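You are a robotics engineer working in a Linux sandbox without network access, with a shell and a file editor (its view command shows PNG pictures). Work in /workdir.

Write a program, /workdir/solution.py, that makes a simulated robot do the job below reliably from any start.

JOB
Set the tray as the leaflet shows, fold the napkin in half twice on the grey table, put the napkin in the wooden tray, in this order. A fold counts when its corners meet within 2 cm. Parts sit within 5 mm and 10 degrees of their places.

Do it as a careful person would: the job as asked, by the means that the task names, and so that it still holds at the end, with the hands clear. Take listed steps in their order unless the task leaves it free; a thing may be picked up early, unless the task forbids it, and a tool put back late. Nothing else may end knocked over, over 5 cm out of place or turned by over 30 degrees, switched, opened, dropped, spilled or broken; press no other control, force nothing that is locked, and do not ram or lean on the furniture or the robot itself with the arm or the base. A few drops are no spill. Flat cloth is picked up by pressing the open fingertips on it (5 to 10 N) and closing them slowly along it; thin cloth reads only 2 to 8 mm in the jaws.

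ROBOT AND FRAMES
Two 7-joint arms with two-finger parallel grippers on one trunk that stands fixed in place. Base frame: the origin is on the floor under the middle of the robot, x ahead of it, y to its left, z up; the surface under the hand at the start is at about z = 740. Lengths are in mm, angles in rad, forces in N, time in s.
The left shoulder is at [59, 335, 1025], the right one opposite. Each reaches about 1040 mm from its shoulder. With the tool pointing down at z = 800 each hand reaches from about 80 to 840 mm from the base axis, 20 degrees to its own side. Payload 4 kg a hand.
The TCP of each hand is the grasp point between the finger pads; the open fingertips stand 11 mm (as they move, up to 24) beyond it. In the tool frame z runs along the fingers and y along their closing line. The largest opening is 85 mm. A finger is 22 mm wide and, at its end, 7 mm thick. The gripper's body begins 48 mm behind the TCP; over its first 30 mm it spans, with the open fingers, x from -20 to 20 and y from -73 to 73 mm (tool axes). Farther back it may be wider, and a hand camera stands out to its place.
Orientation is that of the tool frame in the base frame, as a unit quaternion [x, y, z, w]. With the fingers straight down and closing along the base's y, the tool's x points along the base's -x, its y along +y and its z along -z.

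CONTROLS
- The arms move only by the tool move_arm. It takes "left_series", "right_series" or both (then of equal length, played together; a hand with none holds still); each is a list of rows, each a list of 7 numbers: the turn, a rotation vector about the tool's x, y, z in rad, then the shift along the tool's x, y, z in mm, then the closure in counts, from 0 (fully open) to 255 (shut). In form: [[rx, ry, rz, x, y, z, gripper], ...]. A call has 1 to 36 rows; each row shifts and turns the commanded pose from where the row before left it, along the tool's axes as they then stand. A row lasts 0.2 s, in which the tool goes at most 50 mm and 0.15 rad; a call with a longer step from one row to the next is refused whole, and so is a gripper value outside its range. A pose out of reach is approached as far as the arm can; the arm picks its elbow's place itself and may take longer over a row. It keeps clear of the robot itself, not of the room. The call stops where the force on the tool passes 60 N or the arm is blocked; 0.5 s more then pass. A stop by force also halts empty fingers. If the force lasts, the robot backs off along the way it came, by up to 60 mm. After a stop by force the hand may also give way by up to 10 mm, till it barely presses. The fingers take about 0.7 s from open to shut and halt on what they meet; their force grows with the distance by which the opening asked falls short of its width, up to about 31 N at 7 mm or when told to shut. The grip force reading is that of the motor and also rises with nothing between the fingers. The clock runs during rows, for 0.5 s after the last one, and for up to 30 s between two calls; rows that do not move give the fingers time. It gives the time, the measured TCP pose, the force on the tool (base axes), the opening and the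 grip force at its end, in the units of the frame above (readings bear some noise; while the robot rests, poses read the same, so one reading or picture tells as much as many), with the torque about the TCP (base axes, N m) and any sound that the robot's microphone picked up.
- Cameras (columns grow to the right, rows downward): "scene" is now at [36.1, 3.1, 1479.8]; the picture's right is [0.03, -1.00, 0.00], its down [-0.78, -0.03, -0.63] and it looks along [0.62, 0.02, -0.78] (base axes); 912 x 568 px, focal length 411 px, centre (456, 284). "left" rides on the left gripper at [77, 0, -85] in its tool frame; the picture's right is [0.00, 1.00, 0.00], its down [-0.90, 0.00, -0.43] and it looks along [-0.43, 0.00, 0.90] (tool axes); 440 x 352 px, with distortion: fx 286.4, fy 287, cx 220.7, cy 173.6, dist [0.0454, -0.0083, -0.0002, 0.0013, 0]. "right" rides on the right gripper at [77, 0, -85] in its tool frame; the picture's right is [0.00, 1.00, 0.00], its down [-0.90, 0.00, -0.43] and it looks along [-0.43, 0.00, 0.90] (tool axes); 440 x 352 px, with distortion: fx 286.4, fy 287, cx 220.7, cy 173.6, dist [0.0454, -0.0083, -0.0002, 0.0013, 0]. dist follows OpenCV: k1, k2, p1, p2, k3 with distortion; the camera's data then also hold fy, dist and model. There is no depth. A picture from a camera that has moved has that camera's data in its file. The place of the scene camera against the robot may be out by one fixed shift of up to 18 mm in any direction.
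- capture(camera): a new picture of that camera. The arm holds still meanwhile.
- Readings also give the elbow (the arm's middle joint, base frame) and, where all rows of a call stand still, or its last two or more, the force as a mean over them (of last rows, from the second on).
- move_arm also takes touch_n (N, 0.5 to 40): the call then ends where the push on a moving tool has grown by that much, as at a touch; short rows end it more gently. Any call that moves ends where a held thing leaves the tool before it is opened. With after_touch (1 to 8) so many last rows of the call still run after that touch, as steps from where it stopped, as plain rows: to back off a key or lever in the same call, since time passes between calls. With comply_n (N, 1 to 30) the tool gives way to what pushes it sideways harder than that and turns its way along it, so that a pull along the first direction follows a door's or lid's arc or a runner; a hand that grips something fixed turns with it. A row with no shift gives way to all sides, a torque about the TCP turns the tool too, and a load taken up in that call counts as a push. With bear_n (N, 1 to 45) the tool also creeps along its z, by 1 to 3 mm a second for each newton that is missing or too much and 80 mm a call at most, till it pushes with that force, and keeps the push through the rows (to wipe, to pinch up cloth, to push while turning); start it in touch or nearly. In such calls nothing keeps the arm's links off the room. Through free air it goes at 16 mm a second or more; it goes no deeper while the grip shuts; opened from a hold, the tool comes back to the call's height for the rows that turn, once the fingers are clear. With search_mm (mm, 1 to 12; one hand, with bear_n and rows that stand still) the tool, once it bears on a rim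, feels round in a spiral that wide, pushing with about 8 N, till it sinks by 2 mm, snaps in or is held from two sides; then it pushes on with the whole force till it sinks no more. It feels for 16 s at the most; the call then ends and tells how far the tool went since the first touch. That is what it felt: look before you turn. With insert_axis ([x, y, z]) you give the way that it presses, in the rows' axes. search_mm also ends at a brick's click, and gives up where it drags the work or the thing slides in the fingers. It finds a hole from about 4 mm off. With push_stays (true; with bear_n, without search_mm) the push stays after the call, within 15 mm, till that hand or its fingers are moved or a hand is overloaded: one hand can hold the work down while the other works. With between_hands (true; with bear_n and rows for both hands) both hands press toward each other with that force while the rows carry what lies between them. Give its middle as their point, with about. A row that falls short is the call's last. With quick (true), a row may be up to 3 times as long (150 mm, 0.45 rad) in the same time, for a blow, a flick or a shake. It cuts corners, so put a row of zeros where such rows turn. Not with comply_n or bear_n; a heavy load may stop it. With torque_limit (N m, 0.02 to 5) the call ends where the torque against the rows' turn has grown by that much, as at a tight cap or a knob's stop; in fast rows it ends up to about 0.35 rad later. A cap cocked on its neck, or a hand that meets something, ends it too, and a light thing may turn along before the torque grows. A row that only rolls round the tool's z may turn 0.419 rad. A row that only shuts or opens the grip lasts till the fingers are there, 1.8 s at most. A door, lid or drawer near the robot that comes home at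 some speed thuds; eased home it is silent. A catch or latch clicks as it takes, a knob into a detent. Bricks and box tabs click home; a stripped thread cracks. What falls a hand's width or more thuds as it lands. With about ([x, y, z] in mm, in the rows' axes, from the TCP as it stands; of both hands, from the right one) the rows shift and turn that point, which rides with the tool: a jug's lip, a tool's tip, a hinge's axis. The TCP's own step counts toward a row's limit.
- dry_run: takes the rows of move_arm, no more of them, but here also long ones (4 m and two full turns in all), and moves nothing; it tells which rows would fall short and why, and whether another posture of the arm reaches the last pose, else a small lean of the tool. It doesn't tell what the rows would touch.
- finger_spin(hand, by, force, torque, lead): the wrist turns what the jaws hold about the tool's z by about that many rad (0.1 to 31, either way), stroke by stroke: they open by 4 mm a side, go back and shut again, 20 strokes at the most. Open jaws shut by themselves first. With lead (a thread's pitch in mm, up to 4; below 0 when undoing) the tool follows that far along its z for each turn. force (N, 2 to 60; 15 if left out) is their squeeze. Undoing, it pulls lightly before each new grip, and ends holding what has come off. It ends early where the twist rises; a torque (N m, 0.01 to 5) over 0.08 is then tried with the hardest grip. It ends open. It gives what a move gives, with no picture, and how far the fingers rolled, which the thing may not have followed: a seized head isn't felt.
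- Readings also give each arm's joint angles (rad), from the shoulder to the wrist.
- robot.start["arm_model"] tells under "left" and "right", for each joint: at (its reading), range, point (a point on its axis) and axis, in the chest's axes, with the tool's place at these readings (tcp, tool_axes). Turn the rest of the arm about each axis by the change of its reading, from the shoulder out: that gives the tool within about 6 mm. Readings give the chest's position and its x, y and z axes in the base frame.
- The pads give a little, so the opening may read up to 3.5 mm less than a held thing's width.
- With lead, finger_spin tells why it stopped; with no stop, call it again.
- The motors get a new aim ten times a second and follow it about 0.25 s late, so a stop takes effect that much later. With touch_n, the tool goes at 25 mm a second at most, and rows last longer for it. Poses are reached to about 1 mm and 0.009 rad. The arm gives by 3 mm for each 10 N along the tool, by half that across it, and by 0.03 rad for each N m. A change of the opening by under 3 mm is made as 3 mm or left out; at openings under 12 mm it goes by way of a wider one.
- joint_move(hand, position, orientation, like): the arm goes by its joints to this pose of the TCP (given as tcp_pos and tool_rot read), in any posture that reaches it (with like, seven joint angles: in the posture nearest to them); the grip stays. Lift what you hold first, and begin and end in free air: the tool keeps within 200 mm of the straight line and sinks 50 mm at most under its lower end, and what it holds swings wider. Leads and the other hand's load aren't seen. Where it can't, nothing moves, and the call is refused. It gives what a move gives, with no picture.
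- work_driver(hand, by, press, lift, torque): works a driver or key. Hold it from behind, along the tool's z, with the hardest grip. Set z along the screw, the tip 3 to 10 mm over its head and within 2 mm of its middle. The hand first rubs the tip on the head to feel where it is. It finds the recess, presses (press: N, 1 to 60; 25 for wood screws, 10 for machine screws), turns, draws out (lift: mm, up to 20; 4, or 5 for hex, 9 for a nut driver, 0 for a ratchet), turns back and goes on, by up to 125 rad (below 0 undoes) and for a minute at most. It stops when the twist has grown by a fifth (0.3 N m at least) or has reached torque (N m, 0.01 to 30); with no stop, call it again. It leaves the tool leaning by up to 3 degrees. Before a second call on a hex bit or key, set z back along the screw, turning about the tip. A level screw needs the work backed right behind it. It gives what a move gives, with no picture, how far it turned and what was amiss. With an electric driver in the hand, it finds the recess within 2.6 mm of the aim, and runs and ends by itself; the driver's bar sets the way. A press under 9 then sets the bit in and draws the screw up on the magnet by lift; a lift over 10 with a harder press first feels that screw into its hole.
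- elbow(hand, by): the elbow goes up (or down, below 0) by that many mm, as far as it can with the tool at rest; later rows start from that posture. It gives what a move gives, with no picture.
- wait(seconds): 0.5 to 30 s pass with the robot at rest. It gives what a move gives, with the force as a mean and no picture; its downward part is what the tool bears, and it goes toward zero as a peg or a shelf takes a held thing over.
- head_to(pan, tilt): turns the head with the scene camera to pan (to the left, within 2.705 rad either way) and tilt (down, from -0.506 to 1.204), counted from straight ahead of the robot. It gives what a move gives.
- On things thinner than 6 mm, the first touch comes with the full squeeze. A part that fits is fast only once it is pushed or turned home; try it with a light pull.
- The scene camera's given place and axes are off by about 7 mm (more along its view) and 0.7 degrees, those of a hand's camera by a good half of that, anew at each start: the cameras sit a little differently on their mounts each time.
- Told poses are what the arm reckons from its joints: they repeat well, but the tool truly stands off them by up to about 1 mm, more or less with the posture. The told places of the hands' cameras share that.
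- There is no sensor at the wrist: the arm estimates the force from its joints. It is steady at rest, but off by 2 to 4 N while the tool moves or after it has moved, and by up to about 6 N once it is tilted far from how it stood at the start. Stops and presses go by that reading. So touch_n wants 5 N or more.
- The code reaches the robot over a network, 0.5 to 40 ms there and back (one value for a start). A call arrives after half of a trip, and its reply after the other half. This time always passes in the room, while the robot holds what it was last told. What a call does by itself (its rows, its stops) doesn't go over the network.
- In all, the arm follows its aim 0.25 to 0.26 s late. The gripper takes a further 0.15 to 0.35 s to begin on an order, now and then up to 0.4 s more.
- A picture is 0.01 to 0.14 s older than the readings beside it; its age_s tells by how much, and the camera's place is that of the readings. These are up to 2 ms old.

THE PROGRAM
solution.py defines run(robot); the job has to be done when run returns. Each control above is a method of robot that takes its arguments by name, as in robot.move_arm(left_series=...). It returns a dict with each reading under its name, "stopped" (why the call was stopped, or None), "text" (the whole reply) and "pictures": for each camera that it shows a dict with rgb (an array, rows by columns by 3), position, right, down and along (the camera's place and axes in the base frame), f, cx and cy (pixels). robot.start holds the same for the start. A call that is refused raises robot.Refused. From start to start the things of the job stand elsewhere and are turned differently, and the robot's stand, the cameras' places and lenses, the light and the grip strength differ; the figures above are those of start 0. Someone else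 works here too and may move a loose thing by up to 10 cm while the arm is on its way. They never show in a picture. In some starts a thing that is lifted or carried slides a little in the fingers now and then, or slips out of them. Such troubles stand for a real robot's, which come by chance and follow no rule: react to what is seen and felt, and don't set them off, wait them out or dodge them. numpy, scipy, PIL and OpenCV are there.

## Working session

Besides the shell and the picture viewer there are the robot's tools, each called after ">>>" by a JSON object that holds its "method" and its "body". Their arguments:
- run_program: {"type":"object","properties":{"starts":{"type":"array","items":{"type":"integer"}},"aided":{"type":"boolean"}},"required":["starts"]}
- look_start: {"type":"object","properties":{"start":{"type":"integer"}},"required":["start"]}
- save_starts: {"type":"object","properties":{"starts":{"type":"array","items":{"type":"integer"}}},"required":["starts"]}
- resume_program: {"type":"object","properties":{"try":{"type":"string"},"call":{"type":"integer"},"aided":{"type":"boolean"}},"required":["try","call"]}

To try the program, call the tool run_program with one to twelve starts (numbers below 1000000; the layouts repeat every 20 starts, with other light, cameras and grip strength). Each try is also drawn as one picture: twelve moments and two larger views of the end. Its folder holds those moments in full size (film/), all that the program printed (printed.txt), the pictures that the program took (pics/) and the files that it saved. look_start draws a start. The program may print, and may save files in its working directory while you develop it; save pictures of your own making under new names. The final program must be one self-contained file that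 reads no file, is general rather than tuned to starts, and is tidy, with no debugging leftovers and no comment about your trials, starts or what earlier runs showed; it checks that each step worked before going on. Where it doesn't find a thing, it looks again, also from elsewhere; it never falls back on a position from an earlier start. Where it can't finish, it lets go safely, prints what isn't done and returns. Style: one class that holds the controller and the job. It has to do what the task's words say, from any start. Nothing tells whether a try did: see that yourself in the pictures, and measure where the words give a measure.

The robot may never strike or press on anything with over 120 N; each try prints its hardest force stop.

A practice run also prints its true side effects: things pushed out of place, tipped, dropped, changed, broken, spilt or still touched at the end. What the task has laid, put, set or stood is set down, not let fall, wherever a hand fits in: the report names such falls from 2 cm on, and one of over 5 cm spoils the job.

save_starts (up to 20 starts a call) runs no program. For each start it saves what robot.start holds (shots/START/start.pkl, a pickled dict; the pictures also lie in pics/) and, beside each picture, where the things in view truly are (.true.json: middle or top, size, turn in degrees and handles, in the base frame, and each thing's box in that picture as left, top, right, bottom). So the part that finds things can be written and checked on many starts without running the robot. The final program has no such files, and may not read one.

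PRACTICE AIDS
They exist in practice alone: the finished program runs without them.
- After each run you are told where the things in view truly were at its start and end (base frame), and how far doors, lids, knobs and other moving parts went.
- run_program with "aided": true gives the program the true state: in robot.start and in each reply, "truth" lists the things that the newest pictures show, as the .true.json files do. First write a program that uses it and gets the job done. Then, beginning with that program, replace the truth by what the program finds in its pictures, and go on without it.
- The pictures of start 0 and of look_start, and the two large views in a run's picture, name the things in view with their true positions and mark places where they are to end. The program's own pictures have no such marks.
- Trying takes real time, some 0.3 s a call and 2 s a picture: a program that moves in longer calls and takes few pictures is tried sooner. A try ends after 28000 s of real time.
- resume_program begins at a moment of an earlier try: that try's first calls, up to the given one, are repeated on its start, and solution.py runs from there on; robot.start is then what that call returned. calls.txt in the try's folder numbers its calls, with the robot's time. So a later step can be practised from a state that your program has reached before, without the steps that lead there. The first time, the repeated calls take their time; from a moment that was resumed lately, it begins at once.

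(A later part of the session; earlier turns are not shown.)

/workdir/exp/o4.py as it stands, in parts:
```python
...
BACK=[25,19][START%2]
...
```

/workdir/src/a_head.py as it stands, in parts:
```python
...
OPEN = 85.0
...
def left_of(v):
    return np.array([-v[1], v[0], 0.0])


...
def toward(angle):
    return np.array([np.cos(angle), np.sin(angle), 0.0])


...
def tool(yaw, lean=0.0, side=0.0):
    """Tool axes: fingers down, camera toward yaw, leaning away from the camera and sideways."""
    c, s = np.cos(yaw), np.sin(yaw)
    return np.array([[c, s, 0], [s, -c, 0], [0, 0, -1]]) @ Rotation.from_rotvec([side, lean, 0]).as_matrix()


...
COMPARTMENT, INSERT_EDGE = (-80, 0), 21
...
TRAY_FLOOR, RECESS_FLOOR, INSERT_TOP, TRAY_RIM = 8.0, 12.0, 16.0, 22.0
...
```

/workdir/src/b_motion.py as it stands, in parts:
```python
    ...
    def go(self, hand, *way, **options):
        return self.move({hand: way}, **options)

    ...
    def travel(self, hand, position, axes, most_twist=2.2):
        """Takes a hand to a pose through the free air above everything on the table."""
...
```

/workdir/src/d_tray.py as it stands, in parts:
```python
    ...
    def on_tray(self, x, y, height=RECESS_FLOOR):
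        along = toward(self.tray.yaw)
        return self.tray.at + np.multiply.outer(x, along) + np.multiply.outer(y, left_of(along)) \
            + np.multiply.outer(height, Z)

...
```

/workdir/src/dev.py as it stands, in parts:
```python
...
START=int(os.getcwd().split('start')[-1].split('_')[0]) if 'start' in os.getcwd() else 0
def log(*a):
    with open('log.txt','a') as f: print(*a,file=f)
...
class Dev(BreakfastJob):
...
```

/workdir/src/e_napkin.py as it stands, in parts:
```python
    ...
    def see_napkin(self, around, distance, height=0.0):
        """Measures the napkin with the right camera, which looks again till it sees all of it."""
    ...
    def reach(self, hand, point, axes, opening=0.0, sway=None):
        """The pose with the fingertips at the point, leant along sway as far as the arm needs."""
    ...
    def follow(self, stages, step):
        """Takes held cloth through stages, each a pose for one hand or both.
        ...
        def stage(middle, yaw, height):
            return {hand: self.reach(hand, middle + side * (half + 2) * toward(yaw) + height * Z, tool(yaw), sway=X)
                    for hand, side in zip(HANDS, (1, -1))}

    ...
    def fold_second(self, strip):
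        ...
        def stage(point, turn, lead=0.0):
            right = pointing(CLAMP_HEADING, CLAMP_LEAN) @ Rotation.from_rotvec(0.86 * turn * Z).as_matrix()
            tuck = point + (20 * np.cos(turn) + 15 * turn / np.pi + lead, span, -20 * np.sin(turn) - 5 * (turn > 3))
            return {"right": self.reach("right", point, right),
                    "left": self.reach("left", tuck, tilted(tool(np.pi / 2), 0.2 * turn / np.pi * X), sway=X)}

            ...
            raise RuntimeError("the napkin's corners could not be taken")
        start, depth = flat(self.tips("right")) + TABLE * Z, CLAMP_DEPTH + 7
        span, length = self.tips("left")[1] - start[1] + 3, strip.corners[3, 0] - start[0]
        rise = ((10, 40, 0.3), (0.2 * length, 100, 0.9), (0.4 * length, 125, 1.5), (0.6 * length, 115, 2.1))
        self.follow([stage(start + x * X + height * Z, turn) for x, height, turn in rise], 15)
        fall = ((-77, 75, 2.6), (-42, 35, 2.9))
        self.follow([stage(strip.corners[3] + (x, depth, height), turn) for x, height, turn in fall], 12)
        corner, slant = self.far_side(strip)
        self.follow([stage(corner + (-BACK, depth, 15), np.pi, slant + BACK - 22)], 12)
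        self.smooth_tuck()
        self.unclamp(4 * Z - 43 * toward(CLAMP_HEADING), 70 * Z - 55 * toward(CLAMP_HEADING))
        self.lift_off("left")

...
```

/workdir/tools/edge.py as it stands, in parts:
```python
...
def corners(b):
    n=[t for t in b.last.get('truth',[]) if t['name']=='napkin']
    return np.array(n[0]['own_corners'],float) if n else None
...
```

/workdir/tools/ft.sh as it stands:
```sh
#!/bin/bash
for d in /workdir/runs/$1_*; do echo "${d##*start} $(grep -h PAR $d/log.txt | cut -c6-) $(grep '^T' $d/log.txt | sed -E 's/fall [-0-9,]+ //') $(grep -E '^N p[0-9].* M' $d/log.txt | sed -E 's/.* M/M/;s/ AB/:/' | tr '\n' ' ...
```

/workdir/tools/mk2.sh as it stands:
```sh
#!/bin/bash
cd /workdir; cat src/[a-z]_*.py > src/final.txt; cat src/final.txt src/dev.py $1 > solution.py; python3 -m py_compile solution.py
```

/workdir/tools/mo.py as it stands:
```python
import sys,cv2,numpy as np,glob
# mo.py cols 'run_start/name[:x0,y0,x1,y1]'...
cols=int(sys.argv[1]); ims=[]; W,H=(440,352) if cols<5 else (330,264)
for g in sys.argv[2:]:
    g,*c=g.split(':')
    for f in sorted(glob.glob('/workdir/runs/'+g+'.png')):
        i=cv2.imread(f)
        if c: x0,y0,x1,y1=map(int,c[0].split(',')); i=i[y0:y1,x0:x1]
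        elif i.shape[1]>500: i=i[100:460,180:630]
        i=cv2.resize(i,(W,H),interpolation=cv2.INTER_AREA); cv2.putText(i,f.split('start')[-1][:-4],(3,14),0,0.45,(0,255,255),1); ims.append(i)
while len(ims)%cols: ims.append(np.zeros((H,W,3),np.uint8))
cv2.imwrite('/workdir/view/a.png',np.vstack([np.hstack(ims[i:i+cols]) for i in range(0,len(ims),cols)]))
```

View /workdir/view/a.png

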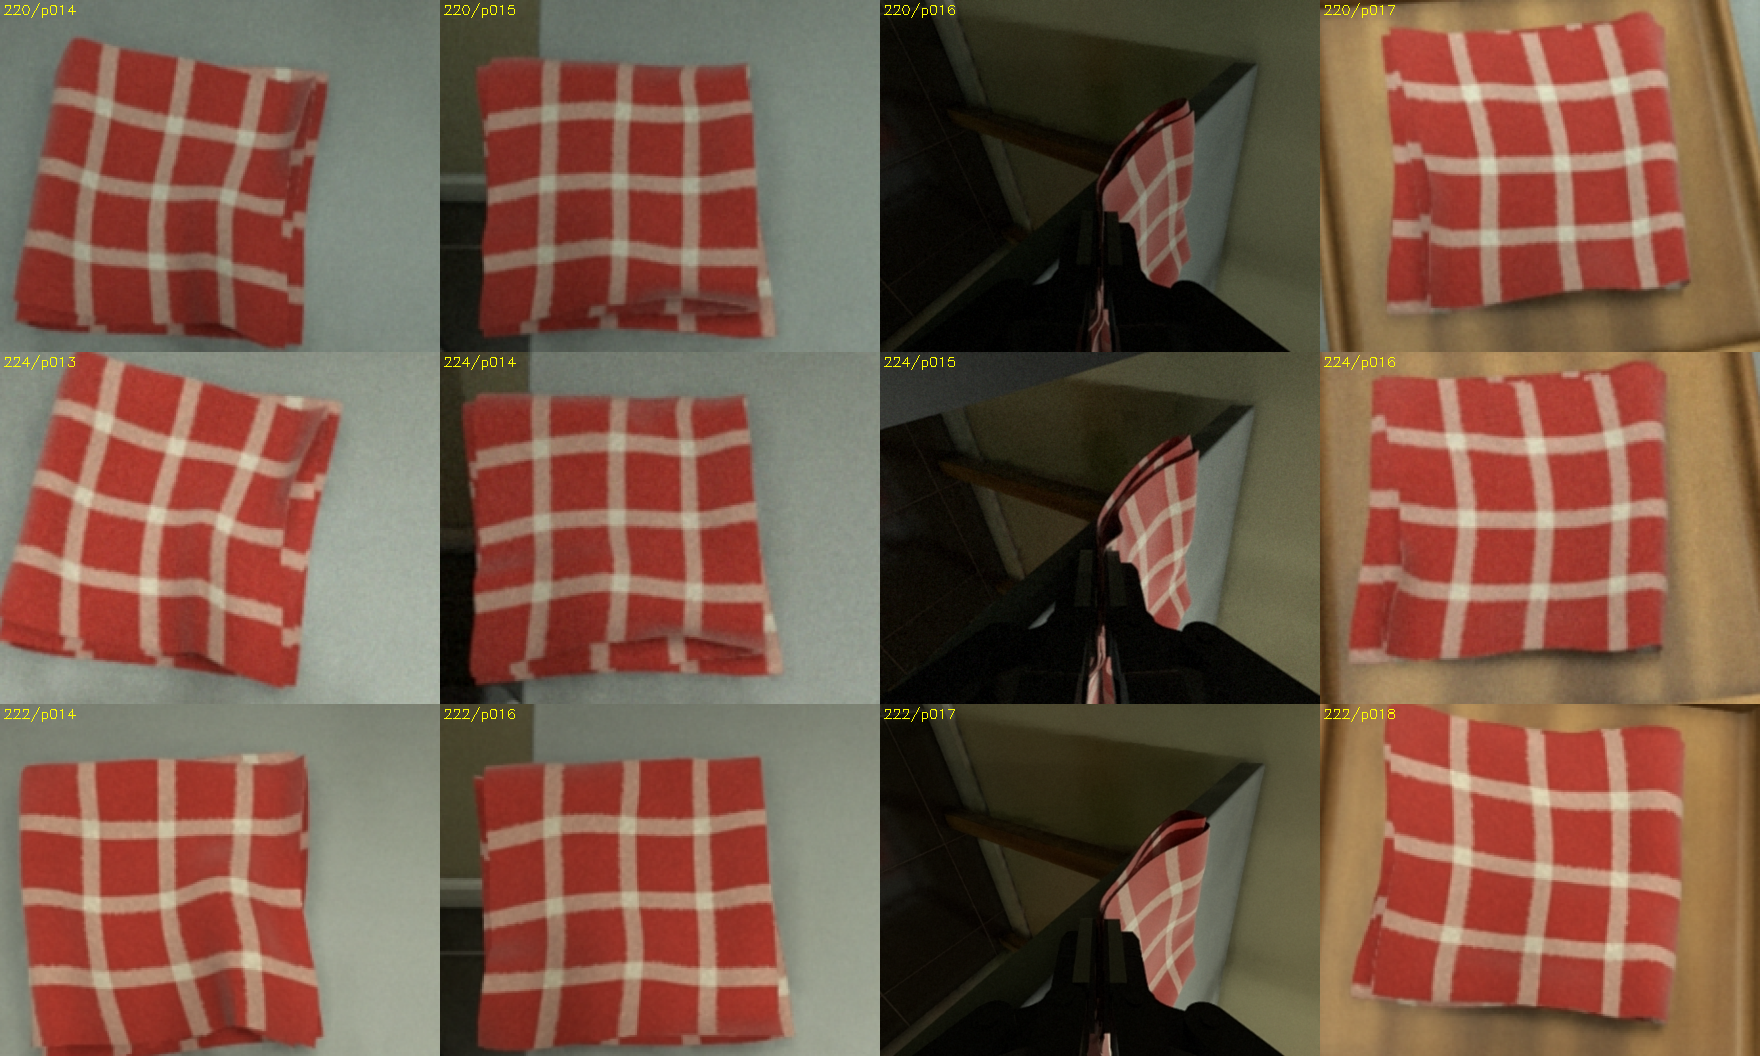

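```bash
cd /workdir; python3 - <<'E'
import re
p='src/e_napkin.py'; s=open(p).read()
s=s.replace("self.follow([stage(corner + (-BACK, depth, 15), np.pi, slant + BACK - 22)], 12)","self.follow([stage(corner + (-25, depth, HF), np.pi, slant + 3)], 12)")
open(p,'w').write(s)
s=open('exp/o4.py').read()
s=s[:s.index('BACK=')]+'''HF=[15,21][START%2]
B,D=[(0,0),(-0.6,30),(-0.6,30)][START%3]
log('PAR  ',HF,B,D)
_st=Dev.stow_napkin
def stow(s):
    _st(s); c=s.on_tray(*COMPARTMENT,0); q=s.see_napkin(c,280,TRAY_FLOOR)
    for h in (14,10,7,4.5):
        u=toward(q.yaw); p=q.corners[0]+[60,90][START//2%2]*u+15*left_of(u)+(TRAY_FLOOR+h)*Z
        P,R=s.reach('right',p,tool(q.yaw),sway=u)
        s.travel('right',P+150*Z,R); s.go('right',(P+40*Z,R,0),(None,None,None,2),(P+8*Z,),step=35); s.go('right',(P,),(None,None,None,2),(P-12*u,),(None,None,None,2),step=4); s.go('right',(P-12*u+40*Z,),(P+100*Z,None,OPEN))
        q=s.see_napkin(c,280,TRAY_FLOOR)
Dev.stow_napkin=stow
'''
open('exp/o5.py','w').write(s)
E
tools/mk2.sh "exp/n4.py exp/o3.py exp/o5.py"
```

```text
(no output)
```

>>> {"method": "run_program", "body": {"starts": [220,221,222,223,224,226,227,228,229,230,231], "aided": true}}

```text
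start 220: the program ran to its end; ended at 413 s after 166 calls; force stops 0; side effects: none; picture: runs/055_start220/film.png
truly, at the start (base frame, mm): breakfast tray middle [717.0, -252.0, 751.0], turned 100.0 degrees; egg cup middle [463.0, -140.0, 758.0], turned 90.0 degrees; boiled egg middle [499.0, 12.0, 772.0], turned 90.0 degrees; egg cup middle [531.0, -153.0, 758.0], turned 90.0 degrees; boiled egg middle [499.0, -62.0, 772.0], turned 90.0 degrees; egg spoon middle [493.0, -227.0, 748.0], turned -84.0 degrees; egg spoon middle [472.0, -289.0, 748.0], turned 102.0 degrees; salt pot middle [469.0, -373.0, 768.0], turned -24.0 degrees; pepper pot middle [415.0, -359.0, 768.0], turned 13.0 degrees; mustard pot middle [536.0, -370.0, 757.0], turned -4.0 degrees; mustard lid middle [480.0, 159.0, 754.0], turned 70.0 degrees; napkin middle [710.0, 268.0, 740.0], its own corners [[528.0, 395.0, 741.0], [582.0, 97.0, 741.0], [882.0, 146.0, 741.0], [827.0, 444.0, 741.0]], 100% lying open; grey table top [747.0, 34.0, 740.0], turned 90.0 degrees; wooden tray top [731.0, -330.0, 748.0], turned 100.0 degrees; pulp holder middle [499.0, -25.0, 749.0], turned 90.0 degrees
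truly, at the end (base frame, mm): breakfast tray middle [717.0, -252.0, 751.0], turned 100.0 degrees; boiled egg middle [706.0, -191.0, 780.0], turned 51.0 degrees; boiled egg middle [499.0, -62.0, 772.0], turned 90.0 degrees; mustard lid middle [693.0, -120.0, 772.0], turned 18.0 degrees; napkin middle [717.0, -332.0, 751.0], its own corners [[632.0, -268.0, 749.0], [634.0, -271.0, 749.0], [645.0, -269.0, 749.0], [648.0, -270.0, 749.0]], 27% lying open; grey table top [747.0, 34.0, 740.0], turned 90.0 degrees

start 221: the program ran to its end; ended at 139 s after 48 calls; force stops 0; side effects: none; picture: runs/055_start221/film.png
truly, at the start (base frame, mm): breakfast tray middle [617.0, -150.0, 751.0], turned -84.0 degrees; egg cup middle [313.0, -157.0, 758.0], turned -180.0 degrees; boiled egg middle [379.0, 13.0, 772.0], turned 82.0 degrees; egg cup middle [415.0, -150.0, 758.0], turned -52.0 degrees; boiled egg middle [375.0, 215.0, 768.0], turned -179.0 degrees; egg spoon middle [311.0, -405.0, 748.0], turned 0.0 degrees; egg spoon middle [369.0, -254.0, 748.0], turned 90.0 degrees; salt pot middle [442.0, -372.0, 768.0], turned -102.0 degrees; pepper pot middle [362.0, -354.0, 768.0], turned 79.0 degrees; mustard pot middle [426.0, -319.0, 757.0], turned 95.0 degrees; mustard lid middle [357.0, 143.0, 754.0], turned -23.0 degrees; napkin middle [594.0, 258.0, 740.0], its own corners [[428.0, 405.0, 741.0], [447.0, 103.0, 741.0], [750.0, 117.0, 741.0], [731.0, 418.0, 741.0]], 100% lying open; grey table top [647.0, 34.0, 740.0], turned 90.0 degrees; wooden tray top [608.0, -70.0, 748.0], turned -84.0 degrees; pulp holder middle [374.0, -24.0, 749.0], turned 82.0 degrees
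truly, at the end (base frame, mm): breakfast tray middle [617.0, -150.0, 751.0], turned -84.0 degrees; boiled egg middle [625.0, -213.0, 780.0], turned 35.0 degrees; boiled egg middle [409.0, 216.0, 761.0], turned 111.0 degrees; mustard lid middle [633.0, -285.0, 772.0], turned -81.0 degrees; napkin middle [458.0, 204.0, 750.0], its own corners [[336.0, 126.0, 741.0], [346.0, 131.0, 742.0], [587.0, 119.0, 742.0], [583.0, 124.0, 741.0]], 45% lying open; grey table top [647.0, 34.0, 740.0], turned 90.0 degrees; wooden tray top [608.0, -70.0, 748.0], turned -84.0 degrees
Not done: folding the napkin, putting the napkin in the tray (the napkin does not lie neatly folded).

start 222: the program ran to its end; ended at 447 s after 170 calls; force stops 0; side effects: none; picture: runs/055_start222/film.png
truly, at the start (base frame, mm): breakfast tray middle [723.0, -246.0, 751.0], turned 87.0 degrees; egg cup middle [459.0, -159.0, 758.0], turned 90.0 degrees; boiled egg middle [490.0, -4.0, 772.0], turned 68.0 degrees; egg cup middle [531.0, -153.0, 758.0], turned 90.0 degrees; boiled egg middle [662.0, 8.0, 768.0], turned 123.0 degrees; egg spoon middle [497.0, -217.0, 748.0], turned -89.0 degrees; egg spoon middle [479.0, -279.0, 748.0], turned -95.0 degrees; salt pot middle [550.0, -377.0, 768.0], turned 169.0 degrees; pepper pot middle [434.0, -357.0, 768.0], turned 46.0 degrees; mustard pot middle [491.0, -345.0, 757.0], turned 95.0 degrees; mustard lid middle [473.0, 147.0, 754.0], turned 60.0 degrees; napkin middle [712.0, 258.0, 740.0], its own corners [[587.0, 441.0, 741.0], [533.0, 143.0, 741.0], [830.0, 83.0, 741.0], [885.0, 381.0, 741.0]], 100% lying open; grey table top [747.0, 34.0, 740.0], turned 90.0 degrees; wooden tray top [719.0, -326.0, 748.0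], turned 87.0 degrees; pulp holder middle [476.0, -38.0, 749.0], turned 68.0 degrees
truly, at the end (base frame, mm): breakfast tray middle [723.0, -246.0, 751.0], turned 87.0 degrees; egg cup middle [459.0, -159.0, 758.0], turned 90.0 degrees; boiled egg middle [724.0, -185.0, 780.0], turned 30.0 degrees; egg cup middle [531.0, -153.0, 758.0], turned 90.0 degrees; boiled egg middle [799.0, -188.0, 780.0], turned 100.0 degrees; egg spoon middle [497.0, -217.0, 748.0], turned -89.0 degrees; mustard lid middle [731.0, -113.0, 772.0], turned 12.0 degrees; napkin middle [709.0, -321.0, 751.0], its own corners [[650.0, -237.0, 750.0], [651.0, -239.0, 749.0], [648.0, -240.0, 749.0], [653.0, -240.0, 749.0]], 27% lying open; grey table top [747.0, 34.0, 740.0], turned 90.0 degrees

start 223: the program ran to its end; ended at 392 s after 158 calls; force stops 0; side effects: none; picture: runs/055_start223/film.png
truly, at the start (base frame, mm): breakfast tray middle [603.0, -129.0, 751.0], turned -91.0 degrees; egg cup middle [537.0, -404.0, 758.0], turned 169.0 degrees; boiled egg middle [355.0, 156.0, 768.0], turned 179.0 degrees; egg cup middle [406.0, -152.0, 758.0], turned 102.0 degrees; boiled egg middle [369.0, -68.0, 772.0], turned 92.0 degrees; egg spoon middle [354.0, -217.0, 748.0], turned 82.0 degrees; egg spoon middle [395.0, -265.0, 748.0], turned -88.0 degrees; salt pot middle [369.0, -375.0, 768.0], turned -112.0 degrees; pepper pot middle [370.0, -316.0, 768.0], turned -131.0 degrees; mustard pot middle [435.0, -346.0, 757.0], turned -53.0 degrees; mustard lid middle [302.0, 86.0, 754.0], turned -159.0 degrees; napkin middle [601.0, 273.0, 740.0], its own corners [[424.0, 407.0, 741.0], [466.0, 108.0, 741.0], [768.0, 144.0, 741.0], [726.0, 443.0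, 741.0]], 100% lying open; grey table top [647.0, 34.0, 740.0], turned 90.0 degrees; wooden tray top [604.0, -49.0, 748.0], turned -91.0 degrees; pulp holder middle [368.0, -31.0, 749.0], turned 92.0 degrees; breakfast leaflet middle [853.0, -161.0, 873.0], turned -87.0 degrees
truly, at the end (base frame, mm): breakfast tray middle [603.0, -129.0, 751.0], turned -91.0 degrees; napkin middle [590.0, -49.0, 751.0], its own corners [[529.0, 30.0, 751.0], [530.0, 28.0, 750.0], [530.0, 33.0, 749.0], [534.0, 35.0, 749.0]], 27% lying open; grey table top [647.0, 34.0, 740.0], turned 90.0 degrees; wooden tray top [604.0, -49.0, 748.0], turned -91.0 degrees

start 224: the program ran to its end; ended at 383 s after 149 calls; force stops 0; side effects: none; picture: runs/055_start224/film.png
truly, at the start (base frame, mm): breakfast tray middle [572.0, -165.0, 751.0], turned -84.0 degrees; egg cup middle [310.0, -127.0, 758.0], turned 23.0 degrees; boiled egg middle [369.0, 46.0, 772.0], turned 89.0 degrees; egg cup middle [399.0, -145.0, 758.0], turned 91.0 degrees; boiled egg middle [289.0, 62.0, 768.0], turned -154.0 degrees; egg spoon middle [369.0, -223.0, 748.0], turned -90.0 degrees; egg spoon middle [355.0, -280.0, 748.0], turned -89.0 degrees; salt pot middle [351.0, -337.0, 768.0], turned 45.0 degrees; pepper pot middle [273.0, -414.0, 768.0], turned 68.0 degrees; mustard pot middle [371.0, -397.0, 757.0], turned 17.0 degrees; mustard lid middle [305.0, 192.0, 754.0], turned 4.0 degrees; napkin middle [570.0, 256.0, 740.0], its own corners [[405.0, 405.0, 741.0], [421.0, 103.0, 741.0], [725.0, 113.0, 741.0], [709.0, 415.0, 741.0]], 100% lying open; grey table top [597.0, 34.0, 740.0], turned 90.0 degrees; wooden tray top [564.0, -86.0, 748.0], turned -84.0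 degrees; breakfast leaflet middle [828.0, -180.0, 873.0], turned -91.0 degrees; pulp holder middle [368.0, 9.0, 749.0], turned 89.0 degrees
truly, at the end (base frame, mm): breakfast tray middle [572.0, -165.0, 751.0], turned -84.0 degrees; boiled egg middle [581.0, -227.0, 780.0], turned 38.0 degrees; napkin middle [553.0, -83.0, 752.0], its own corners [[480.0, -14.0, 751.0], [483.0, -15.0, 750.0], [482.0, -10.0, 749.0], [486.0, -10.0, 749.0]], 27% lying open; grey table top [597.0, 34.0, 740.0], turned 90.0 degrees; wooden tray top [564.0, -86.0, 748.0], turned -84.0 degrees

start 226: the program ran to its end; ended at 395 s after 157 calls; force stops 0; side effects: none; picture: runs/055_start226/film.png
truly, at the start (base frame, mm): breakfast tray middle [580.0, -93.0, 751.0], turned 93.0 degrees; egg cup middle [398.0, -15.0, 758.0], turned 114.0 degrees; boiled egg middle [313.0, 108.0, 772.0], turned 85.0 degrees; egg cup middle [374.0, -98.0, 758.0], turned 99.0 degrees; boiled egg middle [306.0, 34.0, 772.0], turned 85.0 degrees; egg spoon middle [320.0, -165.0, 748.0], turned -84.0 degrees; egg spoon middle [323.0, -381.0, 748.0], turned 171.0 degrees; salt pot middle [334.0, -277.0, 768.0], turned -170.0 degrees; pepper pot middle [419.0, -210.0, 768.0], turned -90.0 degrees; mustard pot middle [393.0, -312.0, 757.0], turned 60.0 degrees; mustard lid middle [308.0, 180.0, 754.0], turned -77.0 degrees; napkin middle [512.0, 347.0, 740.0], its own corners [[354.0, 503.0, 741.0], [357.0, 200.0, 741.0], [660.0, 198.0, 741.0], [657.0, 500.0, 741.0]], 100% lying open; grey table top [597.0, 84.0, 740.0], turned 90.0 degrees; wooden tray top [584.0, -173.0, 748.0], turned 93.0 degrees; pulp holder middle [309.0, 71.0, 749.0], turned 85.0 degrees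; breakfast leaflet middle [827.0, -97.0, 873.0], turned -92.0 degrees
truly, at the end (base frame, mm): breakfast tray middle [580.0, -93.0, 751.0], turned 93.0 degrees; egg cup middle [398.0, -15.0, 758.0], turned 114.0 degrees; napkin middle [570.0, -168.0, 752.0], its own corners [[503.0, -94.0, 752.0], [497.0, -97.0, 749.0], [510.0, -89.0, 750.0], [512.0, -91.0, 749.0]], 27% lying open; grey table top [597.0, 84.0, 740.0], turned 90.0 degrees

start 227: the program ran to its end; ended at 378 s after 156 calls; force stops 0; side effects: none; picture: runs/055_start227/film.png
truly, at the start (base frame, mm): breakfast tray middle [738.0, -137.0, 751.0], turned -88.0 degrees; egg cup middle [564.0, -81.0, 758.0], turned 61.0 degrees; boiled egg middle [480.0, 39.0, 772.0], turned 93.0 degrees; egg cup middle [471.0, -121.0, 758.0], turned 69.0 degrees; boiled egg middle [484.0, -35.0, 772.0], turned 93.0 degrees; egg spoon middle [493.0, -193.0, 748.0], turned -94.0 degrees; egg spoon middle [516.0, -247.0, 748.0], turned -89.0 degrees; salt pot middle [565.0, -369.0, 768.0], turned -133.0 degrees; pepper pot middle [497.0, -316.0, 768.0], turned 82.0 degrees; mustard pot middle [500.0, -376.0, 757.0], turned -2.0 degrees; mustard lid middle [459.0, 127.0, 754.0], turned -15.0 degrees; napkin middle [715.0, 256.0, 740.0], its own corners [[585.0, 436.0, 741.0], [538.0, 137.0, 741.0], [838.0, 84.0, 741.0], [884.0, 383.0, 741.0]], 100% lying open; grey table top [747.0, 34.0, 740.0], turned 90.0 degrees; wooden tray top [736.0, -57.0, 748.0], turned -88.0 degrees; pulp holder middle [482.0, 2.0, 749.0], turned 93.0 degrees
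truly, at the end (base frame, mm): breakfast tray middle [738.0, -137.0, 751.0], turned -88.0 degrees; egg cup middle [564.0, -81.0, 758.0], turned 61.0 degrees; boiled egg middle [743.0, -199.0, 780.0], turned 51.0 degrees; boiled egg middle [484.0, -35.0, 772.0], turned 93.0 degrees; mustard lid middle [747.0, -269.0, 772.0], turned -74.0 degrees; napkin middle [718.0, -56.0, 751.0], its own corners [[655.0, 22.0, 751.0], [656.0, 21.0, 750.0], [656.0, 24.0, 749.0], [660.0, 24.0, 749.0]], 27% lying open; wooden tray top [736.0, -57.0, 748.0], turned -88.0 degrees

start 228: the program ran to its end; ended at 380 s after 157 calls; force stops 0; side effects: none; picture: runs/055_start228/film.png
truly, at the start (base frame, mm): breakfast tray middle [635.0, -83.0, 751.0], turned -87.0 degrees; egg cup middle [359.0, -103.0, 758.0], turned 90.0 degrees; boiled egg middle [372.0, 47.0, 772.0], turned 110.0 degrees; egg cup middle [437.0, -108.0, 758.0], turned 85.0 degrees; boiled egg middle [397.0, -23.0, 772.0], turned 110.0 degrees; egg spoon middle [410.0, -165.0, 748.0], turned -93.0 degrees; egg spoon middle [346.0, -247.0, 748.0], turned 22.0 degrees; salt pot middle [433.0, -264.0, 768.0], turned 97.0 degrees; pepper pot middle [520.0, -342.0, 768.0], turned -120.0 degrees; mustard pot middle [360.0, -338.0, 757.0], turned -166.0 degrees; mustard lid middle [342.0, 256.0, 754.0], turned -36.0 degrees; napkin middle [562.0, 340.0, 740.0], its own corners [[389.0, 479.0, 741.0], [422.0, 179.0, 741.0], [725.0, 207.0, 741.0], [691.0, 507.0, 741.0]], 100% lying open; grey table top [647.0, 84.0, 740.0], turned 90.0 degrees; wooden tray top [630.0, -3.0, 748.0], turned -87.0 degrees; pulp holder middle [385.0, 12.0, 749.0], turned 110.0 degrees; breakfast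 leaflet middle [876.0, -116.0, 873.0], turned -90.0 degrees
truly, at the end (base frame, mm): breakfast tray middle [635.0, -84.0, 751.0], turned -87.0 degrees; boiled egg middle [641.0, -146.0, 780.0], turned 58.0 degrees; boiled egg middle [397.0, -23.0, 772.0], turned 110.0 degrees; napkin middle [623.0, 6.0, 752.0], its own corners [[551.0, 76.0, 750.0], [548.0, 75.0, 750.0], [556.0, 81.0, 750.0], [559.0, 80.0, 749.0]], 27% lying open; grey table top [647.0, 84.0, 740.0], turned 90.0 degrees; wooden tray top [630.0, -4.0, 748.0], turned -87.0 degrees

start 229: the program ran to its end; ended at 403 s after 157 calls; force stops 0; side effects: none; picture: runs/055_start229/film.png
truly, at the start (base frame, mm): breakfast tray middle [732.0, -154.0, 751.0], turned -92.0 degrees; egg cup middle [449.0, -113.0, 758.0], turned -99.0 degrees; boiled egg middle [538.0, 18.0, 772.0], turned 93.0 degrees; egg cup middle [558.0, -134.0, 758.0], turned 99.0 degrees; boiled egg middle [543.0, -56.0, 772.0], turned 93.0 degrees; egg spoon middle [519.0, -205.0, 748.0], turned -99.0 degrees; egg spoon middle [494.0, -260.0, 748.0], turned -90.0 degrees; salt pot middle [466.0, -349.0, 768.0], turned -73.0 degrees; pepper pot middle [473.0, -405.0, 768.0], turned -174.0 degrees; mustard pot middle [570.0, -339.0, 757.0], turned -60.0 degrees; mustard lid middle [474.0, 97.0, 754.0], turned -102.0 degrees; napkin middle [697.0, 264.0, 740.0], its own corners [[605.0, 465.0, 741.0], [501.0, 181.0, 741.0], [784.0, 71.0, 741.0], [888.0, 355.0, 741.0]], 100% lying open; grey table top [747.0, 34.0, 740.0], turned 90.0 degrees; wooden tray top [735.0, -74.0, 748.0], turned -92.0 degrees; pulp holder middle [540.0, -19.0, 749.0], turned 93.0 degrees
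truly, at the end (base frame, mm): breakfast tray middle [732.0, -154.0, 751.0], turned -92.0 degrees; egg cup middle [449.0, -113.0, 758.0], turned -99.0 degrees; boiled egg middle [733.0, -216.0, 780.0], turned 58.0 degrees; egg cup middle [558.0, -134.0, 758.0], turned 99.0 degrees; boiled egg middle [543.0, -56.0, 772.0], turned 93.0 degrees; egg spoon middle [519.0, -205.0, 748.0], turned -99.0 degrees; mustard lid middle [729.0, -288.0, 772.0], turned -136.0 degrees; napkin middle [727.0, -73.0, 752.0], its own corners [[659.0, 2.0, 749.0], [656.0, 0.0, 749.0], [671.0, 8.0, 750.0], [674.0, 9.0, 749.0]], 27% lying open; grey table top [747.0, 34.0, 740.0], turned 90.0 degrees

start 230: the program ran to its end; ended at 420 s after 166 calls; force stops 0; side effects: none; picture: runs/055_start230/film.png
truly, at the start (base frame, mm): breakfast tray middle [565.0, -252.0, 751.0], turned -87.0 degrees; egg cup middle [305.0, -129.0, 758.0], turned 85.0 degrees; boiled egg middle [323.0, 38.0, 772.0], turned 117.0 degrees; egg cup middle [389.0, -147.0, 758.0], turned 82.0 degrees; boiled egg middle [357.0, -28.0, 772.0], turned 117.0 degrees; egg spoon middle [323.0, -211.0, 748.0], turned -97.0 degrees; egg spoon middle [324.0, -263.0, 748.0], turned -89.0 degrees; salt pot middle [266.0, -346.0, 768.0], turned 148.0 degrees; pepper pot middle [339.0, -336.0, 768.0], turned -153.0 degrees; mustard pot middle [394.0, -398.0, 757.0], turned 138.0 degrees; mustard lid middle [491.0, 25.0, 754.0], turned -176.0 degrees; napkin middle [532.0, 280.0, 740.0], its own corners [[361.0, 422.0, 741.0], [390.0, 121.0, 741.0], [693.0, 144.0, 741.0], [664.0, 445.0, 741.0]], 100% lying open; grey table top [597.0, 34.0, 740.0], turned 90.0 degrees; wooden tray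 top [561.0, -172.0, 748.0], turned -87.0 degrees; pulp holder middle [340.0, 5.0, 749.0], turned 117.0 degrees; breakfast leaflet middle [830.0, -83.0, 873.0], turned -91.0 degrees
truly, at the end (base frame, mm): breakfast tray middle [565.0, -252.0, 751.0], turned -87.0 degrees; mustard lid middle [576.0, -387.0, 772.0], turned 137.0 degrees; napkin middle [545.0, -171.0, 751.0], its own corners [[477.0, -93.0, 750.0], [476.0, -94.0, 749.0], [487.0, -94.0, 749.0], [489.0, -95.0, 749.0]], 27% lying open; grey table top [597.0, 34.0, 740.0], turned 90.0 degrees

start 231: the program ran to its end; ended at 398 s after 155 calls; force stops 0; side effects: none; picture: runs/055_start231/film.png
truly, at the start (base frame, mm): breakfast tray middle [612.0, -140.0, 751.0], turned -97.0 degrees; egg cup middle [347.0, -126.0, 758.0], turned 89.0 degrees; boiled egg middle [404.0, 36.0, 772.0], turned 81.0 degrees; egg cup middle [426.0, -120.0, 758.0], turned 74.0 degrees; boiled egg middle [392.0, -37.0, 772.0], turned 81.0 degrees; egg spoon middle [368.0, -216.0, 748.0], turned -96.0 degrees; egg spoon middle [399.0, -262.0, 748.0], turned -92.0 degrees; salt pot middle [415.0, -379.0, 768.0], turned -39.0 degrees; pepper pot middle [329.0, -402.0, 768.0], turned 175.0 degrees; mustard pot middle [341.0, -324.0, 757.0], turned -32.0 degrees; mustard lid middle [350.0, 147.0, 754.0], turned -135.0 degrees; napkin middle [577.0, 242.0, 740.0], its own corners [[417.0, 396.0, 741.0], [424.0, 93.0, 741.0], [727.0, 94.0, 741.0], [721.0, 397.0, 741.0]], 100% lying open; grey table top [647.0, 34.0, 740.0], turned 90.0 degrees; wooden tray top [621.0, -60.0, 748.0], turned -97.0 degrees; pulp holder middle [398.0, 0.0, 749.0], turned 81.0 degrees; breakfast leaflet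 middle [870.0, -178.0, 873.0], turned -90.0 degrees
truly, at the end (base frame, mm): breakfast tray middle [612.0, -140.0, 751.0], turned -97.0 degrees; boiled egg middle [607.0, -202.0, 780.0], turned 34.0 degrees; egg cup middle [426.0, -120.0, 758.0], turned 74.0 degrees; boiled egg middle [392.0, -37.0, 772.0], turned 81.0 degrees; napkin middle [616.0, -58.0, 751.0], its own corners [[565.0, 36.0, 750.0], [565.0, 35.0, 749.0], [576.0, 30.0, 749.0], [579.0, 29.0, 749.0]], 27% lying open; grey table top [647.0, 34.0, 740.0], turned 90.0 degrees; wooden tray top [621.0, -60.0, 748.0], turned -97.0 degrees
```

```bash
cd /workdir; tools/ft.sh 055 | cut -c1-200; A=""; for s in 220 222 223 224 226 227 228 229 230 231; do for f in $(grep -E "^N p[0-9].* M[0-9]" runs/055_start$s/log.txt | tail -5 | sed -E 's/N p([0-9]+).*/\1/'); do A="$A $(printf "055_start$s/p%03d:105,15,335,199" $f)"; done; done; sed -i 's/W,H=(440,352) if cols<5 else (330,264)/W,H=(440,352) if cols<5 else (330,264) if cols<8 else (200,160)/' tools/mo.py; python3 tools/mo.py 10 $A
```

```text
220  15 -0.6 30 T far4,-3 sl-7(2) held -22,8,36 M13:-6,-7|M9:-6,0|M10:-6,0|M16:-14,0|M16:-14,0|M16:-14,0|M16:-14,0|M16:-14,0|M16:-14,0|
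221  21 -0.6 30  
222  15 0 0 T far2,-1 sl-1(2) held -34,8,34 L9,0 M10:-6,-5|M9:-6,0|M10:-6,0|M5:0,2|M5:0,2|M5:0,2|M5:0,2|M5:0,2|M5:0,2|
223  21 -0.6 30 T L-2,-2 far3,-1 sl4(2) held -19,17,40 L-2,-6 M9:-4,2|M6:2,0|M8:-3,-5|M8:-3,-5|M8:-3,-5|M8:-2,-5|M8:-2,-5|M8:-2,-5|
224  15 -0.6 30 T far1,-3 sl0(0) held -20,10,34 L-6,-2 M9:-4,2|M7:1,2|M7:-2,-4|M7:-2,-4|M7:-2,-4|M7:-2,-4|M7:-2,-4|M7:-2,-4|
226  15 -0.6 30 T far1,-3 sl0(2) held -22,18,33 L-6,-7 M11:6,4|M12:4,-7|M16:-9,-8|M16:-9,-8|M16:-9,-8|M15:-10,-6|M16:-10,-6|M16:-11,-6|
227  21 -0.6 30 T L-1,-3 far3,-3 sl7(3) held -19,18,40 L-4,-8 M11:-6,0|M6:0,0|M6:-2,-3|M6:-2,-3|M6:-2,-3|M6:-2,-3|M6:-2,-4|M5:-2,-2|
228  15 0 0 T far2,-3 sl-3(3) held -25,10,34 M23:-15,-2|M7:1,-4|M12:-8,-5|M12:-8,-5|M12:-8,-5|M12:-8,-5|M12:-8,-5|M12:-8,-5|
229  21 -0.6 30 T L1,-2 far2,-1 sl1(2) held -23,15,40 L0,-3 M8:0,4|M17:7,-13|M20:-15,-8|M20:-15,-8|M20:-15,-8|M20:-15,-8|M20:-15,-8|M20:-15,-8|
230  15 -0.6 30 T far3,-1 sl-2(3) held -24,9,36 M16:-10,-6|M11:-2,-7|M12:-4,-8|M13:-12,0|M13:-12,0|M13:-12,0|M13:-12,0|M12:-10,0|M13:-12,1|
231  21 0 0 T far3,-2 sl0(2) held -21,15,40 L-3,-6 M15:9,-7|M15:-4,-12|M19:-4,-14|M16:-14,6|M16:-14,6|M16:-14,6|M16:-14,6|M16:-14,6|M15:-12,6|
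```

View /workdir/view/a.png

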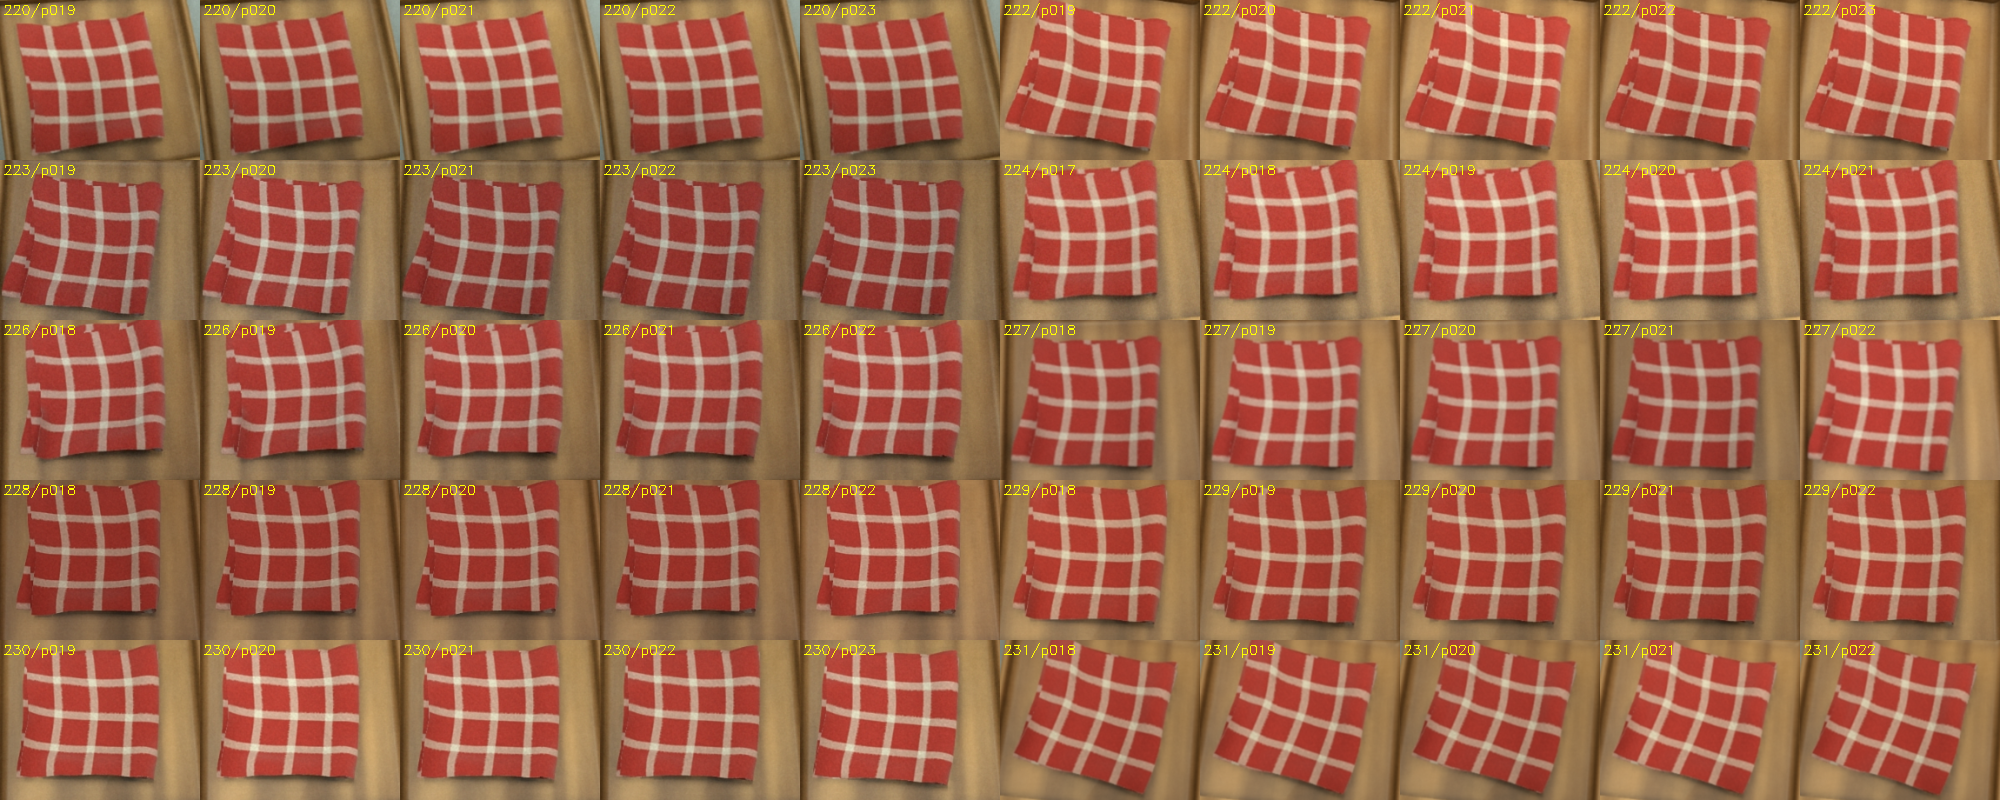

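```bash
cd /workdir; ls -t exp | tr '\n' ' '; echo; ls bak | tr '\n' ' '; echo; ls *.md *.txt 2>/dev/null; grep -n "def " exp/[a-m]*.py exp/n[1-3].py 2>/dev/null | sed 's/exp\///;s/:[0-9]*:/ /;s/ *def / /;s/(.*//' | awk '{a[$1]=a[$1]" "$2} END{for(k in a) print k,a[k]}' | sort | cut -c1-170
```

```text
o5.py o4.py o3.py o2.py o1.py n4.py t1.py v.py n3.py cal2.py kin2.py kin.py n2.py nm.py n1.py nb.py nb_old.py d1.py e15.py j.py e14.py e13.py e12.py e9.py e11.py e10.py e8.py e7.py e6.py e5.py e4.py e3.py e2.py e1.py 
src_048 src_053 
d1.py  eye goto main
e1.py  run
e10.py  main
e11.py  pinch sn main
e12.py  main
e13.py  main
e14.py  classic corner main
e15.py  slay main
e2.py  run
e3.py  main mv
e4.py  main
e5.py  fold mv look main
e6.py  main
e7.py  swivel sw main mv
e8.py  main
e9.py  main
j.py  main
kin.py  qs path
kin2.py  fk
n1.py  main
n2.py  main
```

```bash
cd /workdir; cat exp/e11.py | cut -c1-210 | head -50; ls runs | sed 's/_start.*//' | uniq | head -30 | tr '\n' ' '; for r in 011 012 013; do for d in runs/${r}_*; do echo $d; head -c 700 $d/log.txt 2>/dev/null; done; done 2>/dev/null | cut -c1-200 | head -40
```

```text
def pinch(b,hs,w,f=7,dw=4):
    al=lambda *w,**kw: b.move(**{h:w for h in hs},**kw)
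    b.k=getattr(b,'k',0)+1; n=[0]
    def sn():
        for h in HS: r=b.snap(h,f'p{b.k}{h[0]}{n[0]}')
        C=np.array([t for t in r['truth'] if t['name']=='napkin'][0]['own_corners'])[b.o]
        if n[0]==0: b.C0=C
        b.show(str((C-b.C0)[:,:2].astype(int).tolist()).replace(' ','')); n[0]+=1
    sn(); al((None,None,None,5),bear_n=f); sn()
    for ws in np.array_split(np.arange(w-dw,12.5,-dw),3):
        al(*[(None,None,cnt(x),1) for x in ws],bear_n=f); sn()
    al((None,None,255,1),(None,None,255,2),bear_n=f); sn()
def main(b):
    b.o=o=order_of('013_start27'); C=nap(b,'n0','left')
    C,u,v=fold2(b,C,o)
    K=flat(C.mean(0))+TZ*Z; m=K+u*(148+6-22); ln=0.2
    take(b,'c',{'left':m-v*17,'right':m-v*(149-17)},{'left':tool(head(v)),'right':tool(head(-v))},{'left':v*ln,'right':-v*ln},45,8,D={'left':v,'right':-v})
002 003 004 005 006 007 008 009 010 011 012 013 014 015 016 017 018 019 020 021 022 023 024 025 026 027 028 029 030 031 runs/011_start0
n0 [[528,395,741],[582,97,741],[882,146,741],[827,444,741]] top 742.0 open 1.0
shift [-101.  -37.    0.]
dragged t 27.2 l [477, 213, 754] Fz7.0 w79.6 ey264 r [399, -199, 947] Fz-0.4 w40.0 ey-308
  stopped: stopped in row 3 (left hand): the held thing left the tool; the commanded pose is now the measured one
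halt t 28.1 l [475, 214, 800] Fz0.1 w78.8 ey272 r [400, -199, 947] Fz-0.4 w40.0 ey-308
real 54
runs/011_start29
n0 [[605,465,741],[501,181,741],[784,72,741],[887,356,741]] top 742.0 open 1.0
shift [-74.  -6.   0.]
dragged t 28.0 l [537, 407, 765] Fz6.4 w20.4 ey402 r [461, 203, 766] Fz5.6 w19.3 ey-44
n1 [[530,460,741],[429,175,741],[713,68,741],[814,354,741]] top 742.0 open 1.0
  SHORT left [-53.  15. 110.] ['left hand out of reach, approached as far as the arm can: row 11 (row 11: the arm would meet the other arm; short by 11.0 mm and 0.035 rad)', 'right hand out of reach, 
  SHORT right [ -24. -134.  126.] ['left hand out of reach, approached as far as the arm can: row 11 (row 11: the aruns/011_start36
  stopped: stopped in row 6 (left hand): the arm was blocked (hand on the other arm); the commanded pose is now the measured one
halt t 14.9 l [472, 257, 1008] Fz-1.7 w85.1 ey322 r [476, 186, 888] Fz0.4 w13.7 ey-104
real 21
runs/011_start40
n0 [[528,395,741],[582,97,741],[882,146,741],[827,444,741]] top 742.0 open 1.0
f1 lean [0.24, 0.2]
f1 shut t 37.3 l [836, 290, 768] Fz7.5 w4.5 ey335 r [574, 247, 767] Fz9.0 w0.0 ey-52
f1 up t 41.6 l [827, 344, 914] Fz1.2 w1.9 ey372 r [551, 291, 908] Fz-0.6 w0.0 ey-58
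f1 down t 46.9 l [855, 153, 772] Fz0.8 w1.9 ey223 r [591, 107, 771] Fz0.1 w0.0 ey-171
f1end [[657,401,741],[685,137,741],[886,284,741],[887,271,742]] top 765.0 open 0.54 d32 13
f1 GAP 03(u+265 v-15)265 12(u-13 v+1)13
  SHORT left [-76. -48. 124.] ['left hand out of reach, approached as far as the arm can: row 10 (row 10: joint 4 at its end (1 is at the shoulder); short by 8.0 mm and 0.105 rad)']
  SHORT right [-202. -114.  146.]runs/011_start49
n0 [[605,465,741],[501,181,741],[784,71,741],[888,355,741]] top 742.0 open 1.0
  stopped: stopped in row 6 (left hand): the arm was blocked (upper arm on something outside); the commanded pose is now the measured one
halt t 24.8 l [527, 304, 980] Fz-0.5 w85.3 ey428 r [433, -94, 934] Fz-0.5 w40.5 ey-262
real 37
runs/011_start5
n0 [[461,516,741],[497,216,741],[799,247,741],[763,547,741]] top 742.0 open 1.0
shift [-84. -40.   0.]
dragged t 26.4 l [418, 330, 754] Fz8.2 w82.1 ey379 r [400, -200, 950] Fz0.0 w40.3 ey-294
  stopped: stopped in row 3 (left hand): the held thing left the tool; the commanded pose is now the measured one
halt t 27.3 l [417, 330, 800] Fz-0.3 w80.3 ey386 r [400, -199, 950] Fz0.2 w40.3 ey-294
real 51
runs/012_start16
park t 8.4 EY388 l [740, 336, 1140] Fz0.9 w85.2 ey297 q[0.3, 0.3, 0.4, 1.6, -0.6, 0.3, 0.5] r [740, -336, 1140] Fz2.4 w85.2 ey-313 q[0.2, 0.3, 0.2, 1.6, -0.3, 0.3, 0.3]
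```

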